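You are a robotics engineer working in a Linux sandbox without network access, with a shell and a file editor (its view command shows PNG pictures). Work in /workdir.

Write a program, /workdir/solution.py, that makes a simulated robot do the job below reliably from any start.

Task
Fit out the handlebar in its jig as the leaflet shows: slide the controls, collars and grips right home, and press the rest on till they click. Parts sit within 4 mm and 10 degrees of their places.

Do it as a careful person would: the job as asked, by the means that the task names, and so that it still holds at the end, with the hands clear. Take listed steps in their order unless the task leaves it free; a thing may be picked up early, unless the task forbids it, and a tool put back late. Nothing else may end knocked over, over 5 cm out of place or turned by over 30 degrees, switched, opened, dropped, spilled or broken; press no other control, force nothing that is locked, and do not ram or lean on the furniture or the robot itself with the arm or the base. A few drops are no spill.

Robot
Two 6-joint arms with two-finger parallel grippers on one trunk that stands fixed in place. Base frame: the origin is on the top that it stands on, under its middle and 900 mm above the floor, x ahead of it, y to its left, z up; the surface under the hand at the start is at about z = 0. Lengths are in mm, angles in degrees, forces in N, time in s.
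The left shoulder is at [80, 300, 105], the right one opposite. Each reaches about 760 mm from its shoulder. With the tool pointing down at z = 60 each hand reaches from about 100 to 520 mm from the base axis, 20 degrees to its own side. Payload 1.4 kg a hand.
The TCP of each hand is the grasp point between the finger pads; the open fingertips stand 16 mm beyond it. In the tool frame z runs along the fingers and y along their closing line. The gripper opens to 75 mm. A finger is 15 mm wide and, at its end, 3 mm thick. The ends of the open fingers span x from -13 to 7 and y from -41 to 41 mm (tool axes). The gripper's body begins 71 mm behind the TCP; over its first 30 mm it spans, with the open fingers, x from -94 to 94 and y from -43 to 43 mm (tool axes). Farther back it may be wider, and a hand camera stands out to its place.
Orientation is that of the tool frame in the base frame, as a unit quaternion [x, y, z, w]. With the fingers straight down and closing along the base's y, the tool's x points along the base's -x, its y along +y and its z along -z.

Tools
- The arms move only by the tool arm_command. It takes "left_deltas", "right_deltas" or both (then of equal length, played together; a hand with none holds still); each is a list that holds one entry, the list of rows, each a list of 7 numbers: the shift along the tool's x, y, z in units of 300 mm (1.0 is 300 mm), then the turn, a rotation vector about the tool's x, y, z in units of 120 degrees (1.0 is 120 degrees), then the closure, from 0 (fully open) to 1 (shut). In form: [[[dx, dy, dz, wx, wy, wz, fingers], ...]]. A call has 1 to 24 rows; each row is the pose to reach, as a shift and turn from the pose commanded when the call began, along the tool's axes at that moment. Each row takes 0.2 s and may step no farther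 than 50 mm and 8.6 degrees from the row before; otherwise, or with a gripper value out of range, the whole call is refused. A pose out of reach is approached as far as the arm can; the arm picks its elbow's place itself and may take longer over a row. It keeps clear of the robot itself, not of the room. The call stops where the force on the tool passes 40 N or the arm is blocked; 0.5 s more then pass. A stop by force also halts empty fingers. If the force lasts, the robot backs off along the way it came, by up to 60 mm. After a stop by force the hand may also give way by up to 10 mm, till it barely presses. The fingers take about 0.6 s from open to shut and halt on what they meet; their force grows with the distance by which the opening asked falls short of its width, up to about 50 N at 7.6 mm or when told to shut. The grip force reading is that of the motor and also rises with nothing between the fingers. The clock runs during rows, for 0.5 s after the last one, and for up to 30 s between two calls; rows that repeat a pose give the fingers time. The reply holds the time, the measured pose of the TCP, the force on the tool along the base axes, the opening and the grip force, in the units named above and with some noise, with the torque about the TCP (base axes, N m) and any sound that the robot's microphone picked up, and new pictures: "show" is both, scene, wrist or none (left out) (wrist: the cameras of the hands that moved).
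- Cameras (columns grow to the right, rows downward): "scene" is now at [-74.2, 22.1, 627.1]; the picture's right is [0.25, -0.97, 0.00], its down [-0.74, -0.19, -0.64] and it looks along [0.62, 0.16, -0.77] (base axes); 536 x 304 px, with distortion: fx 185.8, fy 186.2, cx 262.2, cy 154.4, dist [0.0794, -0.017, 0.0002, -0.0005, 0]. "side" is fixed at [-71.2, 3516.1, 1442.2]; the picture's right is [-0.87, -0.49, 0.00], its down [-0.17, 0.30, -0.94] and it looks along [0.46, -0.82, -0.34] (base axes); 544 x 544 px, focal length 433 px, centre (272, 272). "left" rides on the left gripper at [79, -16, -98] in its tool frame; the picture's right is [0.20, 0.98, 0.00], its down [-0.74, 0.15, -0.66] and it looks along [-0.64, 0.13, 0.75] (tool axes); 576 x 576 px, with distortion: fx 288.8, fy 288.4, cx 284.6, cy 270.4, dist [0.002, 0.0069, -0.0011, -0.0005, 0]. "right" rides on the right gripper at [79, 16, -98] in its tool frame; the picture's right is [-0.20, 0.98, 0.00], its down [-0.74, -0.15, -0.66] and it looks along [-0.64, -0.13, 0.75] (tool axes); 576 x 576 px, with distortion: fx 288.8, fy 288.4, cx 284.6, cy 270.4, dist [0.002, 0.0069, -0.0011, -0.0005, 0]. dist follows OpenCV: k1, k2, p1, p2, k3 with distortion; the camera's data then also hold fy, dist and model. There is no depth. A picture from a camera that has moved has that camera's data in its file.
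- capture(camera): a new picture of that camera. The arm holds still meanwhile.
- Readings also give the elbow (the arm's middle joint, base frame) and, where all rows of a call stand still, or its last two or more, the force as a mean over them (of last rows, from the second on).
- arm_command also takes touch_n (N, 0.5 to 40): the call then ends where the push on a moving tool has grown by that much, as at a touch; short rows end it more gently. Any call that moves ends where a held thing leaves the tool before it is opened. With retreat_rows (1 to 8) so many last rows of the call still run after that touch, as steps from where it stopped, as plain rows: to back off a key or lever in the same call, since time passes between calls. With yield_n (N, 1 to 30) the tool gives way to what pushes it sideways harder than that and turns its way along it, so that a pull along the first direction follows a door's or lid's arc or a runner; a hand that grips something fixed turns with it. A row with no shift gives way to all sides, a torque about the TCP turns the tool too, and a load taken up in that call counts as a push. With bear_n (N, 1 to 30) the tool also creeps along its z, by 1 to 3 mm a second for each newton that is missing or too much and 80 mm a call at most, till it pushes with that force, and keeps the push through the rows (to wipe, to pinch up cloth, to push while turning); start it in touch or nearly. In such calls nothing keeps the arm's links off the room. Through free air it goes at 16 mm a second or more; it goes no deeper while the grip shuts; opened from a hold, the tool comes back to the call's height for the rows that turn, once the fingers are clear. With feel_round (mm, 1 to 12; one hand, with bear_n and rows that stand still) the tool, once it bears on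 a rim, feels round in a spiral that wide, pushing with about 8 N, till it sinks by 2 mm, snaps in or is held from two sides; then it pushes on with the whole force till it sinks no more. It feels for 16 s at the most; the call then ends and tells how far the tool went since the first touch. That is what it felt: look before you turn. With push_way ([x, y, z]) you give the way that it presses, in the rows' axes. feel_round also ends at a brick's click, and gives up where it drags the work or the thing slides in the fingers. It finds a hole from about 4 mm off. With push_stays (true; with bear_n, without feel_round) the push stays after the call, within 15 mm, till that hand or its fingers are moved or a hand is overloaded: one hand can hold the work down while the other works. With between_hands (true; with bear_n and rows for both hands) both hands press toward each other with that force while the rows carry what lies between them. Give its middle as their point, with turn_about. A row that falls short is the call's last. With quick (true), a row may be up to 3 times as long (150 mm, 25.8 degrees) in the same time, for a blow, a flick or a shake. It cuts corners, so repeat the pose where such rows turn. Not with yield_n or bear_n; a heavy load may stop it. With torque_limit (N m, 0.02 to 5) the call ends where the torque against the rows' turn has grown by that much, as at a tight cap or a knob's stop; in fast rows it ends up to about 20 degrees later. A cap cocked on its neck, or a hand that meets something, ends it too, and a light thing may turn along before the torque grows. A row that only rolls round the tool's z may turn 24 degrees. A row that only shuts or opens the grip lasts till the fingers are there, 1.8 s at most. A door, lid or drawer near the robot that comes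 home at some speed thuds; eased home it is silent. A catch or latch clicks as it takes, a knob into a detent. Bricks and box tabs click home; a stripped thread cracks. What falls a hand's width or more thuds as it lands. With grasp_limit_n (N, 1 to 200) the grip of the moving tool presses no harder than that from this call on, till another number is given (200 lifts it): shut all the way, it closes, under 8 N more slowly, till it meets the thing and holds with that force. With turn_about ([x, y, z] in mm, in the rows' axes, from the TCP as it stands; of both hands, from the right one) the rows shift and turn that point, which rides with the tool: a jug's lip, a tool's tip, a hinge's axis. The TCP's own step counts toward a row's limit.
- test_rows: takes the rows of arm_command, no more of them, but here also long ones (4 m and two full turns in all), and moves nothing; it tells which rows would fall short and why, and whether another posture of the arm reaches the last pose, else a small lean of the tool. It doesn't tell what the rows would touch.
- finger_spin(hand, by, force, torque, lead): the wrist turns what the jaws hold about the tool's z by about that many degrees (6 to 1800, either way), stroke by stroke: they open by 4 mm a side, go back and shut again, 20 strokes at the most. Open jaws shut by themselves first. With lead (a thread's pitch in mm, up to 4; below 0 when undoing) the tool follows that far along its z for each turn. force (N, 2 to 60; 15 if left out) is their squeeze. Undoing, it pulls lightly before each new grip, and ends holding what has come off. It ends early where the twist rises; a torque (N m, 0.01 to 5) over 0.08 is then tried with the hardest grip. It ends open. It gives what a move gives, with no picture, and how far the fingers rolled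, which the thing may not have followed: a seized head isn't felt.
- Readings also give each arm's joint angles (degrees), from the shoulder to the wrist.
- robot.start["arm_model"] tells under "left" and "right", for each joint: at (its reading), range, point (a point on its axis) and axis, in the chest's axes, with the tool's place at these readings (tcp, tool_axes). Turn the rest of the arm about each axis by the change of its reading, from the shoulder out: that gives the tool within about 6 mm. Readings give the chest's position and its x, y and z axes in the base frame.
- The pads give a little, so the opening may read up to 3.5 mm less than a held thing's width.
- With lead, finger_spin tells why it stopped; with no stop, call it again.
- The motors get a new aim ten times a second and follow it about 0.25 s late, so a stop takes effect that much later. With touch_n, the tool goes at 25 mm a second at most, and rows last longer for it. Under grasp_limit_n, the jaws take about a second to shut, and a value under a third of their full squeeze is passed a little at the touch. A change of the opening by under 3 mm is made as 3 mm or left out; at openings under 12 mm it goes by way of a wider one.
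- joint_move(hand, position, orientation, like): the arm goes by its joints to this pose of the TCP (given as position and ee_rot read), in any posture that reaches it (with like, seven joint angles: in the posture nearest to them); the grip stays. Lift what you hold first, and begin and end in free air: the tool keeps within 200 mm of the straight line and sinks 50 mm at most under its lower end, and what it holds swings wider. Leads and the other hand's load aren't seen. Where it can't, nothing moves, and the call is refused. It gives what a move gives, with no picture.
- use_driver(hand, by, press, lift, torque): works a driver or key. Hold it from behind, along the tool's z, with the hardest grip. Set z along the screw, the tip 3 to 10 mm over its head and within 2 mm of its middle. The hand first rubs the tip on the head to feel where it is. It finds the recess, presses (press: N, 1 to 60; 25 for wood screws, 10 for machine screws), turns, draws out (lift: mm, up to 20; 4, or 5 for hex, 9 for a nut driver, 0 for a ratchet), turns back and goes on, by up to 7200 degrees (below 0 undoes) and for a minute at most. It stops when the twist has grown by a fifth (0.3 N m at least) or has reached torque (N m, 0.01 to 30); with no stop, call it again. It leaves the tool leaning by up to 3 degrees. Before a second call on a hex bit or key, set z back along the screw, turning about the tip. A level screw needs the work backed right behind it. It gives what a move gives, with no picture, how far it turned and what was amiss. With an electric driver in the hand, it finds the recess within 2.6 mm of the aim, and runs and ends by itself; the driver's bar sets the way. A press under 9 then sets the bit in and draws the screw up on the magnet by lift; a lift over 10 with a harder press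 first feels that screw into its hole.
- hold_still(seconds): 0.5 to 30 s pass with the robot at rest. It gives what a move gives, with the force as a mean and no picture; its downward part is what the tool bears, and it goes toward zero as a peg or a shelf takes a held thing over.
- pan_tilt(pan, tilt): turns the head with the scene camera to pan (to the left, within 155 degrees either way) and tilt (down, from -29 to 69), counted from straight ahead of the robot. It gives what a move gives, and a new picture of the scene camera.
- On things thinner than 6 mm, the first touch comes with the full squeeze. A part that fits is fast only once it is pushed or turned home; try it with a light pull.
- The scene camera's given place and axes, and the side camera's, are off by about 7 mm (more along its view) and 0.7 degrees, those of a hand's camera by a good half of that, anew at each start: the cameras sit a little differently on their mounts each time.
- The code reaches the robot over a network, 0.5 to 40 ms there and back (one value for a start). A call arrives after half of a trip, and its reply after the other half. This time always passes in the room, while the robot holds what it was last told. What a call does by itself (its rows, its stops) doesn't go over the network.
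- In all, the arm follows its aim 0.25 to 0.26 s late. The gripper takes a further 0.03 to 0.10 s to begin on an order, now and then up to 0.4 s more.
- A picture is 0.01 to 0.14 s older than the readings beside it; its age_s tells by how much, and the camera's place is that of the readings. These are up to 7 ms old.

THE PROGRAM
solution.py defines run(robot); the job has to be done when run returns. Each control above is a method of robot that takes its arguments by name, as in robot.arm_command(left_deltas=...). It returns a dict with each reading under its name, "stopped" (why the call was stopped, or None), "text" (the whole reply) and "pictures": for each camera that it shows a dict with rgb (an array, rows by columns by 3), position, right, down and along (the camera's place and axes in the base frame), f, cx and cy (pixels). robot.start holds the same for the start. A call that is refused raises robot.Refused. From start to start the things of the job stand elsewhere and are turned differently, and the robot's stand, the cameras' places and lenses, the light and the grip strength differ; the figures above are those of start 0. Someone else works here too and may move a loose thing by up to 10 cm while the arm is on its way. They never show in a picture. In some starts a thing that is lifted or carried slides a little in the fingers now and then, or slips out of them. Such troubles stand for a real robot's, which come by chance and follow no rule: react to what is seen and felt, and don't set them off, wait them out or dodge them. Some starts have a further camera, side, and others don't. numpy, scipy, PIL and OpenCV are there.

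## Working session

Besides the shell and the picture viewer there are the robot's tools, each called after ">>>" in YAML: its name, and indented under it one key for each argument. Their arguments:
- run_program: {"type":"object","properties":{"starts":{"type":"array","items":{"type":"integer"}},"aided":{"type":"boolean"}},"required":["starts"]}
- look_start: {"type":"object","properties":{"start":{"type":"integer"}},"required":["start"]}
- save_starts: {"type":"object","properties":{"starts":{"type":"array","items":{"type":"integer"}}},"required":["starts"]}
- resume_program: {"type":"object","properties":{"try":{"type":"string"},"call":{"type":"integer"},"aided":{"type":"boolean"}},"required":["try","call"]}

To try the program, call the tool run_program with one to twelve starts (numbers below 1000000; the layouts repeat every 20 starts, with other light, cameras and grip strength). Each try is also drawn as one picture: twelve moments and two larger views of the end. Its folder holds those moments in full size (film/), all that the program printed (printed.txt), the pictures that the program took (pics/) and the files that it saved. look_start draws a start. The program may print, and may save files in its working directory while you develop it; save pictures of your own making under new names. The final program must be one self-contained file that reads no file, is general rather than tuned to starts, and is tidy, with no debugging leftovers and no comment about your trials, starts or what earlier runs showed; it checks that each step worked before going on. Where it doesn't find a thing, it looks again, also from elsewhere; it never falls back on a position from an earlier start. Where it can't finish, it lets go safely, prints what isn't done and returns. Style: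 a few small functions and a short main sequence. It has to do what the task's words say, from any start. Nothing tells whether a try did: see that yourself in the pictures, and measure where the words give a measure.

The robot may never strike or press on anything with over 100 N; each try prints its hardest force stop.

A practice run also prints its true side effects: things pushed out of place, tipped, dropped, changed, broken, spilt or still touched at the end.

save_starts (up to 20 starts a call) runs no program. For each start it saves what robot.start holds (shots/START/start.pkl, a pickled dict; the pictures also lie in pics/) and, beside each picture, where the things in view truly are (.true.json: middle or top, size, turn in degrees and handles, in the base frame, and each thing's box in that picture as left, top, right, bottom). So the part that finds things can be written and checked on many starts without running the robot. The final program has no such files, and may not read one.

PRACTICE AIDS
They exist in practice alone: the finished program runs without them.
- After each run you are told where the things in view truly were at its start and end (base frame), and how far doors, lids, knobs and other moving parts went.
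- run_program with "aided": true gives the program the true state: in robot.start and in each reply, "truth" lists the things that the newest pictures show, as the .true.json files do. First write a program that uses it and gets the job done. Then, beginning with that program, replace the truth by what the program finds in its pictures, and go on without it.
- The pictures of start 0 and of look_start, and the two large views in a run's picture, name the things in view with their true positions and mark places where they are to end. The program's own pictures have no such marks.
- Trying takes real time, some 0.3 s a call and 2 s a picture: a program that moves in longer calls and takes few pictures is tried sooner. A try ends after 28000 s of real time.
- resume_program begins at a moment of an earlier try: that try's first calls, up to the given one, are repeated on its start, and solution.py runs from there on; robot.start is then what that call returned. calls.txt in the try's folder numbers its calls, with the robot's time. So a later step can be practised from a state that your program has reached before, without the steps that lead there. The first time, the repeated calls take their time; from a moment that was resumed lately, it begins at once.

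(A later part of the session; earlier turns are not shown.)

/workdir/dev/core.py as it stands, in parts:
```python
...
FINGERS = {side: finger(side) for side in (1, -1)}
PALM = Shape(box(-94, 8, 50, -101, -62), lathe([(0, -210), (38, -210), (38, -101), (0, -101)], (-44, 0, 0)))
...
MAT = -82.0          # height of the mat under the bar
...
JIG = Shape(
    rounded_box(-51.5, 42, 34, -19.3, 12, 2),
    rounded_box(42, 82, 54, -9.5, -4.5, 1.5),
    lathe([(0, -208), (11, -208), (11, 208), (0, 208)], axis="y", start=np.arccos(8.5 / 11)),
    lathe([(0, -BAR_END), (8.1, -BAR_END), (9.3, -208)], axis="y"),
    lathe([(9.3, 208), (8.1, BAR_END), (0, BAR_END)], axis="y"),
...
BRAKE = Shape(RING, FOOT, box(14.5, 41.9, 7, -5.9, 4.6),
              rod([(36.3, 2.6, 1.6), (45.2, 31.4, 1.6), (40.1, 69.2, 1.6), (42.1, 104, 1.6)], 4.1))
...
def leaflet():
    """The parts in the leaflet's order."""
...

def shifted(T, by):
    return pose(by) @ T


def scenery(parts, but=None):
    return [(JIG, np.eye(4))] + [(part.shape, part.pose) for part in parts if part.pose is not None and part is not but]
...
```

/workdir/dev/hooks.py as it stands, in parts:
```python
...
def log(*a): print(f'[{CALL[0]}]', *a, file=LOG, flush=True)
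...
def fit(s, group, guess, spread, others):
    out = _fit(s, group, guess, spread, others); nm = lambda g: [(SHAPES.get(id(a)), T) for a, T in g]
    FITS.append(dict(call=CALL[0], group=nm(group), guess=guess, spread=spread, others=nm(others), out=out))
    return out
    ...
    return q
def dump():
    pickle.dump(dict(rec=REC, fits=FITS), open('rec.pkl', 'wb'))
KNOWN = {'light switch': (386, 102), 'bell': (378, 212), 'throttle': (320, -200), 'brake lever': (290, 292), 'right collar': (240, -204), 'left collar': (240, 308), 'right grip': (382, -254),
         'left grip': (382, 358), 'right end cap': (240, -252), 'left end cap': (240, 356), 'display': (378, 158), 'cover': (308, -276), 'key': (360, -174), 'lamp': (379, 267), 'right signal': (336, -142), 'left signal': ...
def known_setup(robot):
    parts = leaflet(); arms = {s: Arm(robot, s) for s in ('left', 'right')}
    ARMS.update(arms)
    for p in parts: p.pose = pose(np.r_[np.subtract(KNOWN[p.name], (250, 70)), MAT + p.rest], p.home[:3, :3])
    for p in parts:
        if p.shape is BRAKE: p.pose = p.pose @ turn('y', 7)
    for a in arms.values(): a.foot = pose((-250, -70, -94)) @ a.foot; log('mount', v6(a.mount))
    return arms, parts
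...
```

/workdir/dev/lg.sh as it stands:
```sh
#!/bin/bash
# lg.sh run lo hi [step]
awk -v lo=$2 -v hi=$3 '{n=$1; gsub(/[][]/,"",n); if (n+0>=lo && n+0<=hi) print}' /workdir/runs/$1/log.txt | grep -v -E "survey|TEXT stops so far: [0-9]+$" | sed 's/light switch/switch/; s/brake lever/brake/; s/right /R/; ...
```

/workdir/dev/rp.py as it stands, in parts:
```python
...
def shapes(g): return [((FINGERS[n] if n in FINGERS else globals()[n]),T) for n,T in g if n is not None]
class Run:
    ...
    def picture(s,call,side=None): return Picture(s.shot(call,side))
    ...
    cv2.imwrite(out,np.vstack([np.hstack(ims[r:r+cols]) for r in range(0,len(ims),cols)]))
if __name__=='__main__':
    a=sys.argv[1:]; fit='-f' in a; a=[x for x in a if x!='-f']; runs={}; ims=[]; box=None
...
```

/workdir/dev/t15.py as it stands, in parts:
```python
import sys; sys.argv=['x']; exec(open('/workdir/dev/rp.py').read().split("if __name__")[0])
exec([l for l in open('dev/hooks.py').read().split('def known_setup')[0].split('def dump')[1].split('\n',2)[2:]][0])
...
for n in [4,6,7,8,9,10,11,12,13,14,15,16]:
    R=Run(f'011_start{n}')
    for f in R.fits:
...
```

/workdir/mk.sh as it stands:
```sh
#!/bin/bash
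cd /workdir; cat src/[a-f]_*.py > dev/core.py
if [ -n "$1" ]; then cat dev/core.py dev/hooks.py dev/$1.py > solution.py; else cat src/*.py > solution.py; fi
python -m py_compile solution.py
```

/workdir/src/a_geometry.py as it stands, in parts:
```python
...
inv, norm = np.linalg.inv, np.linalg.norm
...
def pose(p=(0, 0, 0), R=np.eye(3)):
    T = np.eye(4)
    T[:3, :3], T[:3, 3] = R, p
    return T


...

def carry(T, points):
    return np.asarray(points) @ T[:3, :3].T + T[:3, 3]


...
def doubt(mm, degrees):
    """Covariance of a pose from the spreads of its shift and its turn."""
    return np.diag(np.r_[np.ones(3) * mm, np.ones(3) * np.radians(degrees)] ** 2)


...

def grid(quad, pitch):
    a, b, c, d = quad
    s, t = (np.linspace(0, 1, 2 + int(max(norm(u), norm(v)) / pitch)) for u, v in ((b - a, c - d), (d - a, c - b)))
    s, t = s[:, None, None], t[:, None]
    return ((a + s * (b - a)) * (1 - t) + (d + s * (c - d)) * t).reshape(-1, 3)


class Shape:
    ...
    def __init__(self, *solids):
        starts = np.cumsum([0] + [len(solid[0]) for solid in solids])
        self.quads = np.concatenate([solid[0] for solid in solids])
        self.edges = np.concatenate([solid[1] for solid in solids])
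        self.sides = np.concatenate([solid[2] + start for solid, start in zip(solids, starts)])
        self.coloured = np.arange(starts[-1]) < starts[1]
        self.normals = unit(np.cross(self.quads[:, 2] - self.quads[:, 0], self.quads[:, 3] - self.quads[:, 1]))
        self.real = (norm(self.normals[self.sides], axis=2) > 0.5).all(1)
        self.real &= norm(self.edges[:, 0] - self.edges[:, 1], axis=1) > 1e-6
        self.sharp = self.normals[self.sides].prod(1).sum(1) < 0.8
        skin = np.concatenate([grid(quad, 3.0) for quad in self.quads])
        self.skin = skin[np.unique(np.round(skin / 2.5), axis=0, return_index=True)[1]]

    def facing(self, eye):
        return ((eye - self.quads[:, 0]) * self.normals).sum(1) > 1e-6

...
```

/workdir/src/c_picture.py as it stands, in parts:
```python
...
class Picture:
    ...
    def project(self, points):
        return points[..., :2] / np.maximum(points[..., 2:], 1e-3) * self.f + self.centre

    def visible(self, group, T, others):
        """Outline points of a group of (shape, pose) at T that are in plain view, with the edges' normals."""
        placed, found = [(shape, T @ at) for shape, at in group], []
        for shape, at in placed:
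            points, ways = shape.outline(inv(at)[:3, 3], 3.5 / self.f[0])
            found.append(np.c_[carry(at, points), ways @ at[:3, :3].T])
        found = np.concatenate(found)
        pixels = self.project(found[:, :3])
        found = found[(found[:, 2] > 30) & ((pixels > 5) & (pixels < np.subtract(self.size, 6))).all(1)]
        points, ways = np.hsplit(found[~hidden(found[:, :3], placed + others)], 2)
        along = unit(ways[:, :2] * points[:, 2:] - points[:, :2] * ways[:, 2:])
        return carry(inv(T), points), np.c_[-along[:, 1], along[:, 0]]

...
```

View /tmp/a.png

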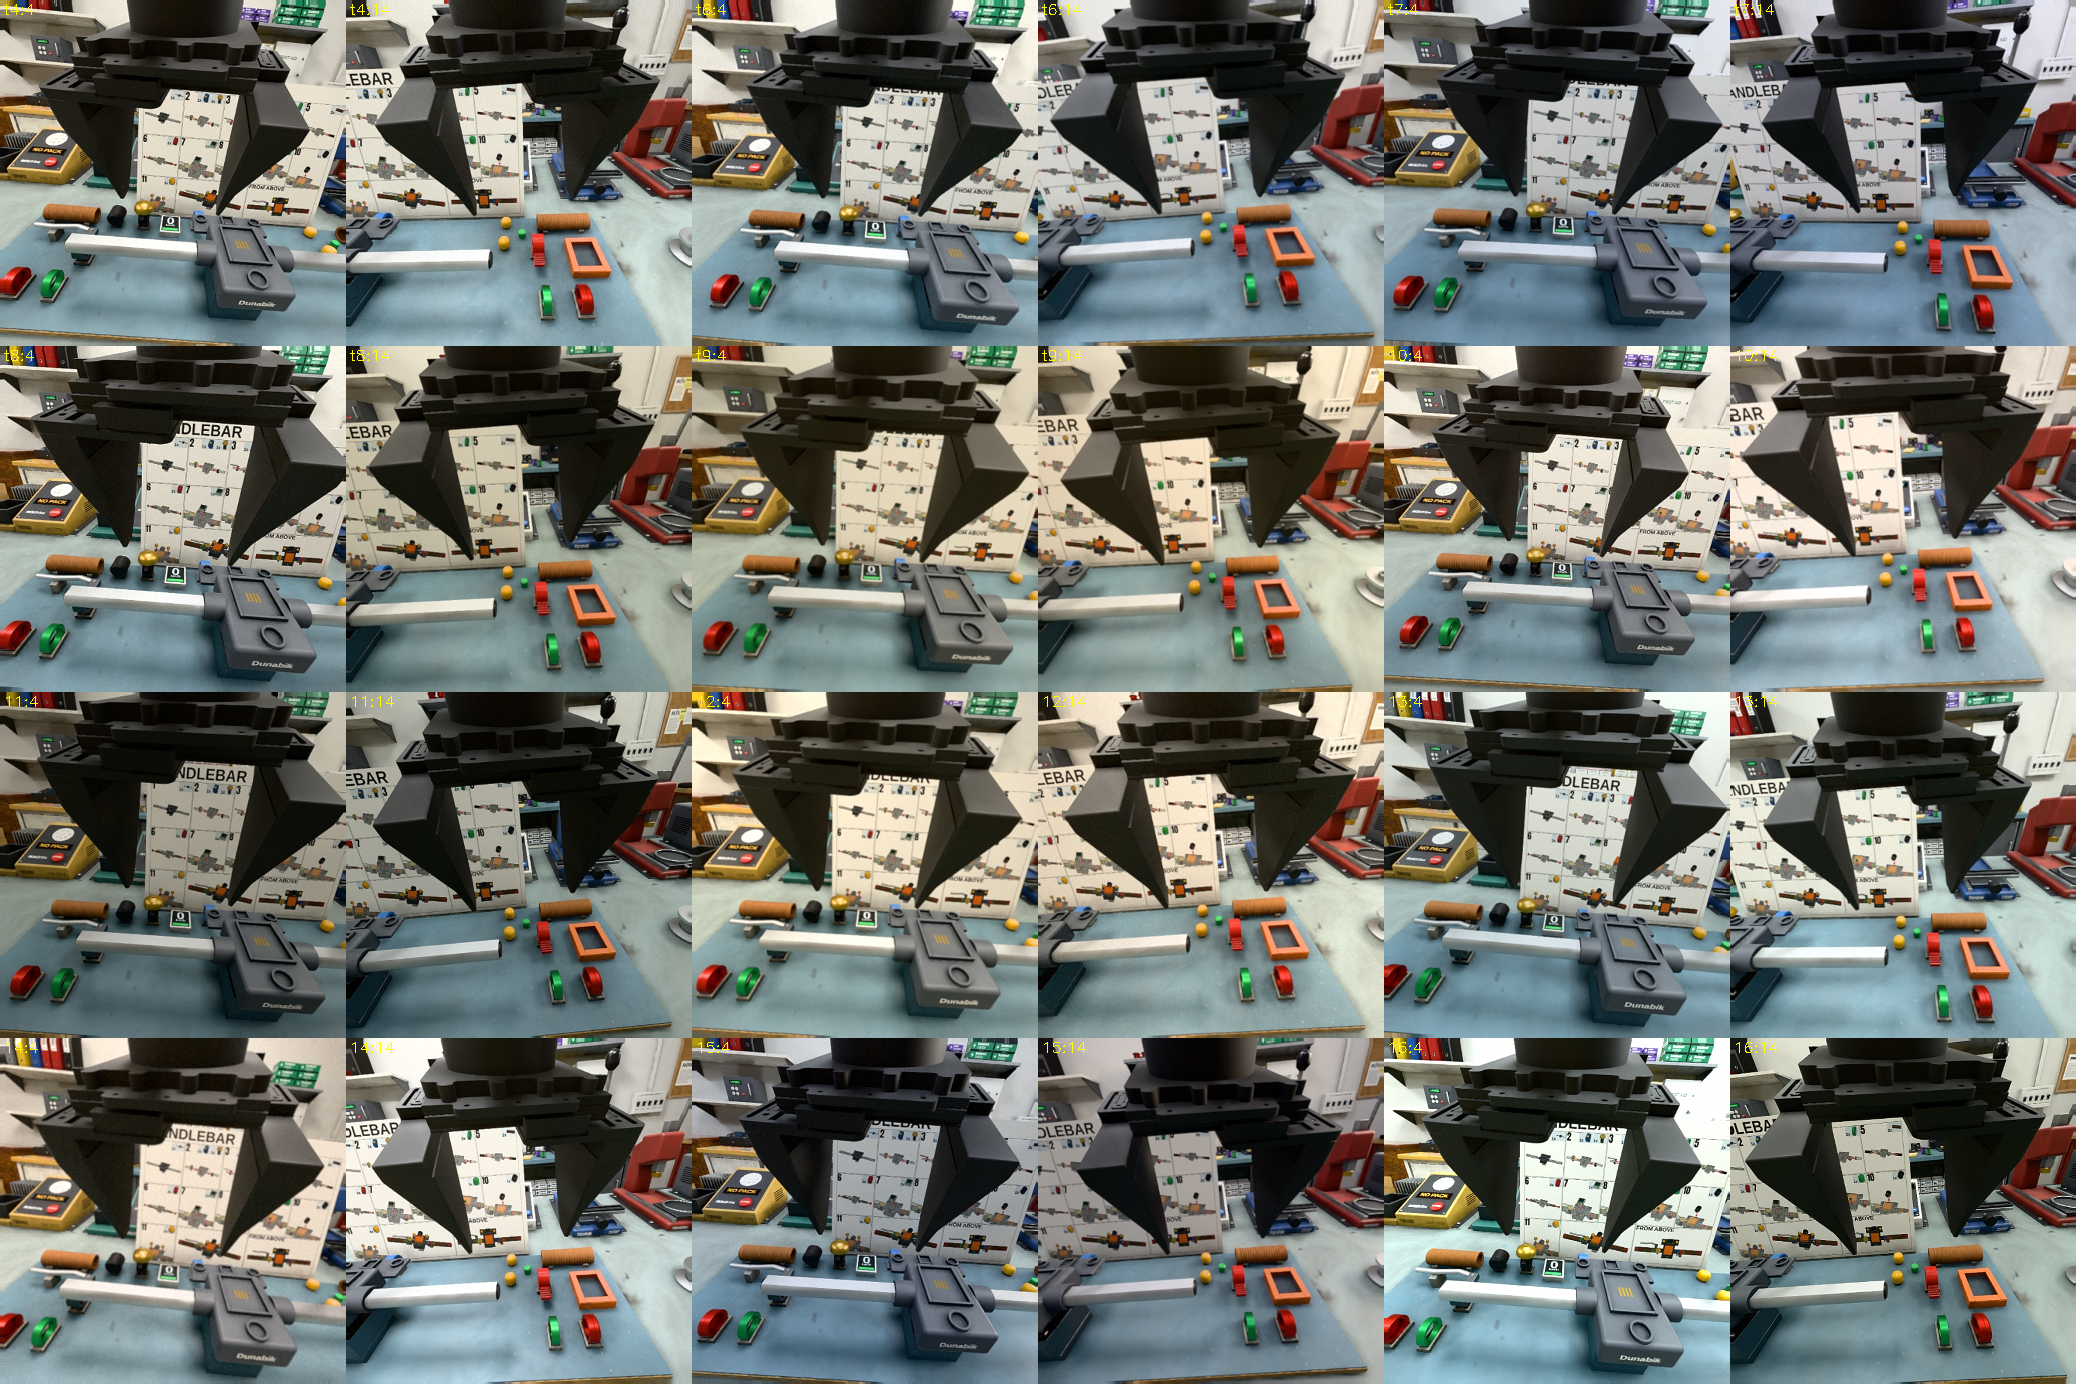

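```bash
cd /workdir && cp -r src dev/src_v1 && python - <<'E'
import re
s=open('src/a_geometry.py').read()
s=s.replace('''        self.coloured = np.arange(starts[-1]) < starts[1]
''','')
s=s.replace('''        skin = np.concatenate([grid(quad, 3.0) for quad in self.quads])
        self.skin = skin[np.unique(np.round(skin / 2.5), axis=0, return_index=True)[1]]
''','''        self.skin, self.coloured = dotted(self.quads), dotted(solids[0][0])
''')
s=s.replace('''def grid(quad, pitch):
    a, b, c, d = quad
    s, t = (np.linspace(0, 1, 2 + int(max(norm(u), norm(v)) / pitch)) for u, v in ((b - a, c - d), (d - a, c - b)))
    s, t = s[:, None, None], t[:, None]
    return ((a + s * (b - a)) * (1 - t) + (d + s * (c - d)) * t).reshape(-1, 3)
''','''def dotted(quads):
    """Points about 3 mm apart all over the quads."""
    def dots(a, b, c, d):
        s, t = (np.linspace(0, 1, 2 + int(max(norm(u), norm(v)) / 3)) for u, v in ((b - a, c - d), (d - a, c - b)))
        s, t = s[:, None, None], t[:, None]
        return ((a + s * (b - a)) * (1 - t) + (d + s * (c - d)) * t).reshape(-1, 3)
    points = np.concatenate([dots(*quad) for quad in quads])
    return points[np.unique(np.round(points / 2.5), axis=0, return_index=True)[1]]
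''')
s=s.replace('''def carry(T, points):''','''def shifted(T, by):
    return pose(by) @ T


def carry(T, points):''')
open('src/a_geometry.py','w').write(s)
s=open('src/c_picture.py').read()
s=s.replace('''    def visible(self, group''','''    def likeness(self, colour):
        """How like the colour each pixel is, with the brightest grey in the picture taken for white."""
        rgb, colour = cv2.GaussianBlur(self.rgb.astype(np.float32), (0, 0), 1) + 8, np.float32(colour)
        rgb /= rgb[rgb.min(2) >= np.percentile(rgb.min(2), 85)].mean(0)
        value = rgb.max(2)
        tint = ((rgb / value[..., None] - colour / colour.max()) ** 2).sum(2)
        return np.exp(-tint / 0.07 - np.log(value / colour.max()) ** 2 / 0.3)

    def uncovered(self, blockers):
        """1 for each pixel that shows none of the blockers, else 0."""
        mask = np.ones(self.size[::-1], np.float32)
        for shape, T in blockers:
            quads = carry(T, shape.quads[shape.facing(inv(T)[:3, 3])])
            for quad in np.int32(self.project(quads[(quads[..., 2] > 5).all(1)]).round()):
                cv2.fillConvexPoly(mask, quad, 0)
        return mask

    def visible(self, group''')
open('src/c_picture.py','w').write(s)
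E
cat > dev/t16.py <<'E'
# colour statistics in white-balanced space, parts fitted individually
import sys; sys.argv=['x']; exec(open('/workdir/dev/rp.py').read().split("if __name__")[0]); np.set_printoptions(precision=2)
exec([l for l in open('dev/hooks.py').read().split('def known_setup')[0].split('def dump')[1].split('\n',2)[2:]][0])
parts=leaflet()
for p in parts: p.pose = pose(np.r_[np.subtract(KNOWN[p.name], (250, 70)), MAT + p.rest], p.home[:3, :3])
D={}
for n in [4,6,7,8,9,10,11,12,13,14,15,16]:
    R=Run(f'011_start{n}')
    for f in R.fits:
        if f['call'] in (4,6,8,10,18):
            P=R.picture(f['call']); W=f['out'][0]; hand=[o for o in shapes(f['others']) if o[0] is PALM or o[0] in FINGERS.values()]
            rgb=cv2.GaussianBlur(P.rgb.astype(np.float32),(0,0),1)+8; rgb /= rgb[rgb.min(2) >= np.percentile(rgb.min(2), 85)].mean(0)
            def samp(name,pts,skip=None):
                m=P.uncovered(hand+[(JIG,W)][:skip is not JIG]+[(p.shape,W@p.pose) for p in parts if p is not skip])
                uv=P.project(pts); ok=((uv>3)&(uv<572)).all(1)&(pts[:,2]>30); uv=uv[ok].round().astype(int); uv=uv[m[uv[:,1],uv[:,0]]>0]
                if len(uv)>0.7*len(pts): D.setdefault(name,[]).append(np.median(rgb[uv[:,1],uv[:,0]],axis=0))
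            for p in parts:
                T,_,q=P.fit([(p.shape,np.eye(4))],W@p.pose,doubt(4,1),hand+[(JIG,W)]+[(o.shape,W@o.pose) for o in parts if o is not p])
                if q>.6:
                    samp(p.name.replace('left ','').replace('right ',''),carry(T,p.shape.coloured),p)
                    if p.shape is BRAKE: samp('lever',carry(T,[(42,y,2) for y in range(20,100,2)]),p)
            samp('block',carry(W,[(x,y,12) for x in range(-48,40,4) for y in (-29,29)]),JIG)
            samp('bar',carry(W,[(0,y,8.5) for y in range(-200,200,4) if abs(y)>60]),JIG)
            samp('gold',carry(W,[(x,y,12.2) for x in range(1,12) for y in (-6,-2,2,6)]),JIG)
            samp('mat',carry(W,[(x,y,MAT) for x in range(-40,0,10) for y in range(60,180,10)]))
for k,v in D.items():
    v=np.array(v); val=v.max(1); print(f'{k:13s}',len(v),np.median(v,0),'tint',np.median(v/val[:,None],0),'±',(v/val[:,None]).std(0),'logv sd %.2f'%np.log(val).std())
E
./mk.sh e4; python dev/t16.py
```

```text
lever         17 [0.97 0.97 1.01] tint [0.95 0.96 1.  ] ± [0.02 0.01 0.  ] logv sd 0.05
collar        44 [0.14 0.48 0.29] tint [0.29 1.   0.59] ± [0.06 0.   0.04] logv sd 0.05
grip          62 [0.62 0.39 0.21] tint [1.   0.65 0.35] ± [0.   0.03 0.05] logv sd 0.10
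end cap       32 [0.54 0.13 0.08] tint [1.   0.27 0.16] ± [0.   0.09 0.11] logv sd 0.11
display       38 [0.48 0.91 0.63] tint [0.54 1.   0.7 ] ± [0.06 0.   0.03] logv sd 0.06
lamp          44 [0.16 0.17 0.18] tint [0.89 0.97 1.  ] ± [0.07 0.05 0.03] logv sd 0.11
signal        48 [0.92 0.74 0.37] tint [1.   0.81 0.4 ] ± [0.   0.02 0.07] logv sd 0.05
block         44 [0.56 0.59 0.64] tint [0.89 0.92 1.  ] ± [0.03 0.02 0.  ] logv sd 0.12
gold          36 [0.88 0.78 0.51] tint [1.   0.88 0.62] ± [0.   0.04 0.14] logv sd 0.14
mat           37 [0.53 0.67 0.75] tint [0.71 0.89 1.  ] ± [0.02 0.01 0.  ] logv sd 0.07
cover         22 [0.99 0.62 0.43] tint [1.   0.62 0.44] ± [0.   0.03 0.06] logv sd 0.16
key           12 [0.31 0.59 0.45] tint [0.52 1.   0.76] ± [0.03 0.   0.02] logv sd 0.06
bell          19 [0.72 0.61 0.3 ] tint [1.   0.85 0.41] ± [0.   0.02 0.03] logv sd 0.05
brake lever   15 [0.3  0.34 0.37] tint [0.82 0.93 1.  ] ± [0.06 0.03 0.  ] logv sd 0.07
bar           24 [1.06 1.05 1.11] tint [0.96 0.96 1.  ] ± [0.02 0.01 0.01] logv sd 0.08
throttle      12 [0.68 0.14 0.09] tint [1.   0.21 0.14] ± [0.   0.01 0.02] logv sd 0.12
light switch  4 [0.17 0.36 0.58] tint [0.29 0.62 1.  ] ± [0.1  0.04 0.  ] logv sd 0.04
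```

```bash
cd /workdir && W=150 dev/lg.sh 010_start1 150 262 | cut -c1-150
```

```text
[151] throttle jq 0.52 q 0.62 rel [1.1 -141.4 2.1 0.6 -0.8 -1.1] tcp [-9.7 -7.5 0.9] f [3. 0.2 0.9] op 51.3 d [-0.2 1.4 0.1] -90 t 2
[151] push on [0 0 0]
[154] throttle jq 0.69 q 0.59 rel [-0.3 -124.5 1.2 0.9 0.2 0.7] tcp [-9.7 -7.4 0.9] f [-0.9 -0.7 -0.6] op 51.3 d [0.3 1.5 1. ] -88 t 2
[154] slide 2
[156] throttle jq 0.56 q 0.61 rel [-0. -104.3 1. 2.2 0.3 -0.1] tcp [-9.7 -7.5 0.9] f [-1.4 -1.1 -1.4] op 51.3 d [0. 1.3 2.1] -88 t 2
[156] slide 2
[158] throttle jq 0.75 q 0.65 rel [-0.4 -54.2 1.7 7.2 1.8 0.9] tcp [-9.5 -7.3 0.3] f [-2.4 -2.4 -2.3] op 51.3 d [0.5 2.2 1.4] -88 t 2
[158] slide 2
[160] throttle jq 0.87 q 0.70 rel [-0.6 -18.8 0.8 -2.3 0.5 0.6] tcp [-9.5 -6.2 0.7] f [-0.3 -7.5 0.4] op 50.9 d [0.7 1.8 0.4] -90 t 4
[160] slide 2
[163] throttle jq 0.82 q 0.72 rel [-0.8 -1.7 1. 0.2 0.2 0.1] tcp [-9.7 -6.4 0.8] f [-0.4 -2.3 0. ] op 50.9 d [0.8 2.7 0.2] -90 t 2
[163] slide 4
[166] throttle jq 0.84 q 0.73 rel [-0.9 -0.9 0.6 -0.5 0.1 0.4] tcp [-9.7 -6.6 0.8] f [1.5 -3.7 2. ] op 50.9 d [0.9 1.9 0.5] -90 t 2
[166] slide 6
[169] throttle jq 0.85 q 0.74 rel [-1. -1.2 0.5 -0.6 0.2 0.6] tcp [-9.7 -6.5 0.8] f [2.1 -5.4 1.1] op 50.9 d [0. 2.2 0.7] -90 t 2
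[169] slide 8
[172] throttle jq 0.84 q 0.75 rel [-1. -1.4 0.5 0.1 -0.2 0.6] tcp [-9.7 -6.4 0.8] f [1.5 -7.8 -0.3] op 50.9 d [0. 2.4 0.7] -90 t 2
[172] slide 10
[175] throttle jq 0.85 q 0.72 rel [-1. -1. 0.5 0. -0.2 0.6] tcp [-9.7 -6.3 0.7] f [1. -9.5 -0.5] op 50.9 d [0. 2. 0.7] -90 t 2
[179] throttle jq 0.78 q 0.73 rel [-0.6 -2.6 0.3 0.2 -0.4 0.6] tcp [-10. -7.2 1.2] f [1. 0.5 -0.2] op 61.2 d [-0.4 3.6 -0.1] -91 t 2
[181] throttle jq 0.67 q 0.70 rel [-0.8 -1.1 0.1 1. -2.4 1.3] tcp [-12.7 -16.3 41.2] f [-0.3 0.5 -2.3] op 61.2 d [-0.3 2.1 0.1] -91 t 2
[185] brake jq 0.69 q 0.70 rel [40.6 138.5 -54.5 0.7 7.3 -0.1] tcp [9.1 10.3 37.5] f [-0.7 0.5 0.6] op 69.9 d [1.7 0.2 1. ] -89 t 7
[187] brake jq 0.59 q 0.66 rel [41.6 138.8 -54.1 1.1 7.4 0.1] tcp [11. 7.8 23.4] f [-0.4 1. 1.1] op 69.9 d [0.9 -0.2 0.6] -89 t 7
[189] brake jq 0.56 q 0.59 rel [41.7 138.9 -53.5 1.4 7.6 0.2] tcp [14.1 6.2 10.2] f [-1.5 0.5 1.1] op 69.9 d [0.8 -0.3 -0. ] -89 t 7
[191] brake jq 0.59 q 0.61 rel [41.6 139.5 -53.2 1.7 7.8 0.2] tcp [12.4 6. 10.3] f [-2.8 -0.1 -0.6] op 69.9 d [0.9 -0.9 -0.2] -89 t 7
[193] brake jq 0.67 q 0.60 rel [42.4 140. -53.3 1.8 7.5 0.3] tcp [14.8 6.5 10.5] f [-2.7 -1.3 -1.2] op 69.9 d [0.1 -1.5 -0.2] -89 t 7
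[196] brake jq 0.64 q 0.61 rel [41.6 139.6 -53.8 0.2 5.8 0.5] tcp [14.2 7.9 9.1] f [0.1 1. 1.6] op 59.7 d [-0.1 -0.2 -0.7] -88 t 5
[198] brake jq 0.65 q 0.58 rel [40. 141.5 -27.6 1.7 7.4 3.4] tcp [14.2 6. 9. ] f [-0.2 0.7 -2.3] op 58.9 d [0.5 -1.8 -0.9] -87 t 6
[202] brake jq 0.62 q 0.67 rel [-0.1 152.4 0.7 0.3 -3.5 1.6] tcp [14.6 5.3 8.2] f [0.7 -0.6 0.2] op 58.9 d [4.1 -2.2 -0.4] -90 t 2
[204] brake jq 0.67 q 0.71 rel [0.5 142.5 0.5 -0.2 -0.4 0.5] tcp [14.6 5.1 8.1] f [-2.6 -0.4 -2.8] op 58.9 d [4.1 -2.1 -2.4] -91 t 1
[204] push on [0 0 0]
[207] brake jq 0.65 q 0.69 rel [0.6 123.4 1. -1.5 0.7 0.4] tcp [14.5 5.3 8.4] f [1. 0.5 -1.1] op 58.9 d [3. -1.8 -3.8] -91 t 3
[207] slide 2
[209] brake jq 0.69 q 0.76 rel [0.3 74.5 0.9 0.1 3.2 0.4] tcp [14. 3.2 8.6] f [2.9 1.4 0.6] op 58.9 d [4.2 -4.1 -2.6] -91 t 3
[209] slide 2
[211] brake jq 0.80 q 0.74 rel [0.3 24.7 1.1 -1.1 0.5 0.2] tcp [14.1 3.1 8.5] f [2.6 2.5 2.5] op 58.9 d [4.2 -4.2 -2.9] -92 t 3
[211] slide 2
[214] brake jq 0.84 q 0.64 rel [-0.2 1.6 0.8 -2.7 0.6 -2. ] tcp [13.8 5.6 9.1] f [-0.2 3.9 1.5] op 58.5 d [3.1 0. -0.6] -91 t 1
[214] slide 2
[217] brake jq 0.83 q 0.68 rel [-0.4 1.8 1. -2.2 -0.1 -0.9] tcp [13.6 5.4 8.9] f [0.9 5.2 -1. ] op 58.5 d [0.6 0.3 0.2] -89 t 1
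[217] slide 4
[220] brake jq 0.81 q 0.68 rel [-0.4 1. 1.2 -2.3 0.3 -1. ] tcp [13.5 5.1 8.9] f [-1. 4.5 0.2] op 58.5 d [-0.4 1.1 2. ] -88 t 3
[220] slide 6
[223] brake jq 0.82 q 0.69 rel [-0.4 1. 1.4 -2.8 0.2 -0.8] tcp [13.5 4.4 8.7] f [0.3 7.4 0. ] op 58.5 d [0.6 1.2 2.8] -88 t 3
[227] brake jq 0.78 q 0.68 rel [-0.1 3.1 2.2 -5.2 10. -1.8] tcp [11.9 3.4 10.7] f [1. -0.2 0.2] op 68.4 d [-1.6 -0. -3.7] -88 t 8
[229] brake jq 0.76 q 0.67 rel [-0.2 3.6 3.6 -2.9 10.5 -0.2] tcp [2.3 8.8 47.7] f [-1.1 -0.7 -2.5] op 68.4 d [-1.2 -1.6 -5.1] -88 t 8
[232] Rcollar jq 0.66 q 0.82 rel [-10.2 -177.2 -67. 0.4 0. -0. ] tcp [-1.5 10. 41.1] f [-0.3 -0.6 1.8] op 42.9 d [0.2 0.2 1. ] -3 t 90
[234] Rcollar jq 0.67 q 0.80 rel [-10. -176.7 -67.3 0.7 -0. 0. ] tcp [-0.8 9.8 25.1] f [0.2 -1. 1.4] op 42.9 d [-0. -0.3 1.3] -3 t 90
[236] Rcollar jq 0.68 q 0.65 rel [-12.2 -177.8 -67.7 0.7 -0. 0.1] tcp [-0.6 7.6 9.9] f [-0.2 0.9 1.3] op 42.9 d [2.2 0.8 1.7] -3 t 90
[238] Rcollar jq 0.64 q 0.63 rel [-11.9 -178.1 -67.6 0.8 -0. -1. ] tcp [1.1 9. 11. ] f [1.9 1.1 0.7] op 42.9 d [1.9 1.1 1.6] -3 t 90
[240] Rcollar jq 0.59 q 0.67 rel [-13.3 -177.5 -67.8 1.4 0. -0.3] tcp [-0.1 9.4 11.1] f [3. 0.4 0.5] op 30.4 d [1.3 0.5 1.8] -12 t 90
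[242] Rcollar jq 0.64 q 0.68 rel [-12.9 -177.8 -38.3 2.2 0.1 0.7] tcp [0.1 8.9 11.4] f [-0.8 1.6 -2.8] op 30.4 d [-0.1 0.8 1.3] -121 t 90
[244] Rcollar jq 0.72 q 0.73 rel [-1.3 -131.7 1.7 0.4 0.4 -0.4] tcp [0.2 8.7 11.3] f [-2.5 -1.9 -1. ] op 30.4 d [1.3 -0.3 0.4] -80 t 88
[246] Rcollar jq 0.72 q 0.72 rel [-0.2 -123. 1.2 -1.2 0.5 0.7] tcp [0.4 8.9 11.1] f [-1. -1.9 -1.5] op 30.4 d [1.1 -1. 0.8] -75 t 88
[248] Rcollar jq 0.65 q 0.71 rel [-0.1 -122.2 1. -0.2 0.2 -0.4] tcp [0.4 9. 11.1] f [1.7 1.2 1.7] op 30.4 d [1.1 -0.8 1. ] -51 t 89
[250] Rcollar jq 0.74 q 0.72 rel [0.8 -122.6 0.5 -0.2 -0.3 1.2] tcp [0.5 8.9 11.1] f [2.2 1. 1.2] op 30.4 d [1.2 -0.4 0.5] -35 t 89
[252] Rcollar jq 0.67 q 0.72 rel [-0.7 -122.8 0. -0.2 -0. -0. ] tcp [0.5 9. 11. ] f [2.4 1.4 1. ] op 30.4 d [1.7 -0.2 1. ] -38 t 89
[252] push on [0 0 0]
[255] Rcollar jq 0.74 q 0.77 rel [0.1 -106.1 0.3 1.1 0.2 -0.5] tcp [0.2 9.2 10.9] f [0.3 -0.6 -0.4] op 30.4 d [0.9 -0.9 1.7] 40 t 91
[255] slide 2
[257] Rcollar jq 0.71 q 0.75 rel [-0.3 -87.6 0.7 1.9 -0. 0.3] tcp [0.1 9. 10.8] f [-2. -1.7 -1.6] op 30.4 d [0.3 0.6 2.3] 63 t 92
[257] slide 2
[259] Rcollar jq 0.77 q 0.71 rel [-0.6 -40.1 0.9 0.5 0.2 0.6] tcp [0.1 9. 10.8] f [-1.9 -2.6 -2.7] op 30.4 d [0.6 2.1 1.1] 47 t 91
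[259] slide 2
[262] Rcollar jq 0.77 q 0.81 rel [-0.6 -1.5 0.7 -0. 0.1 0.9] tcp [0.2 8.9 10.7] f [-0.5 -2.9 -1.8] op 30.4 d [0.6 1.5 1.3] 12 t 90
[262] slide 2
```

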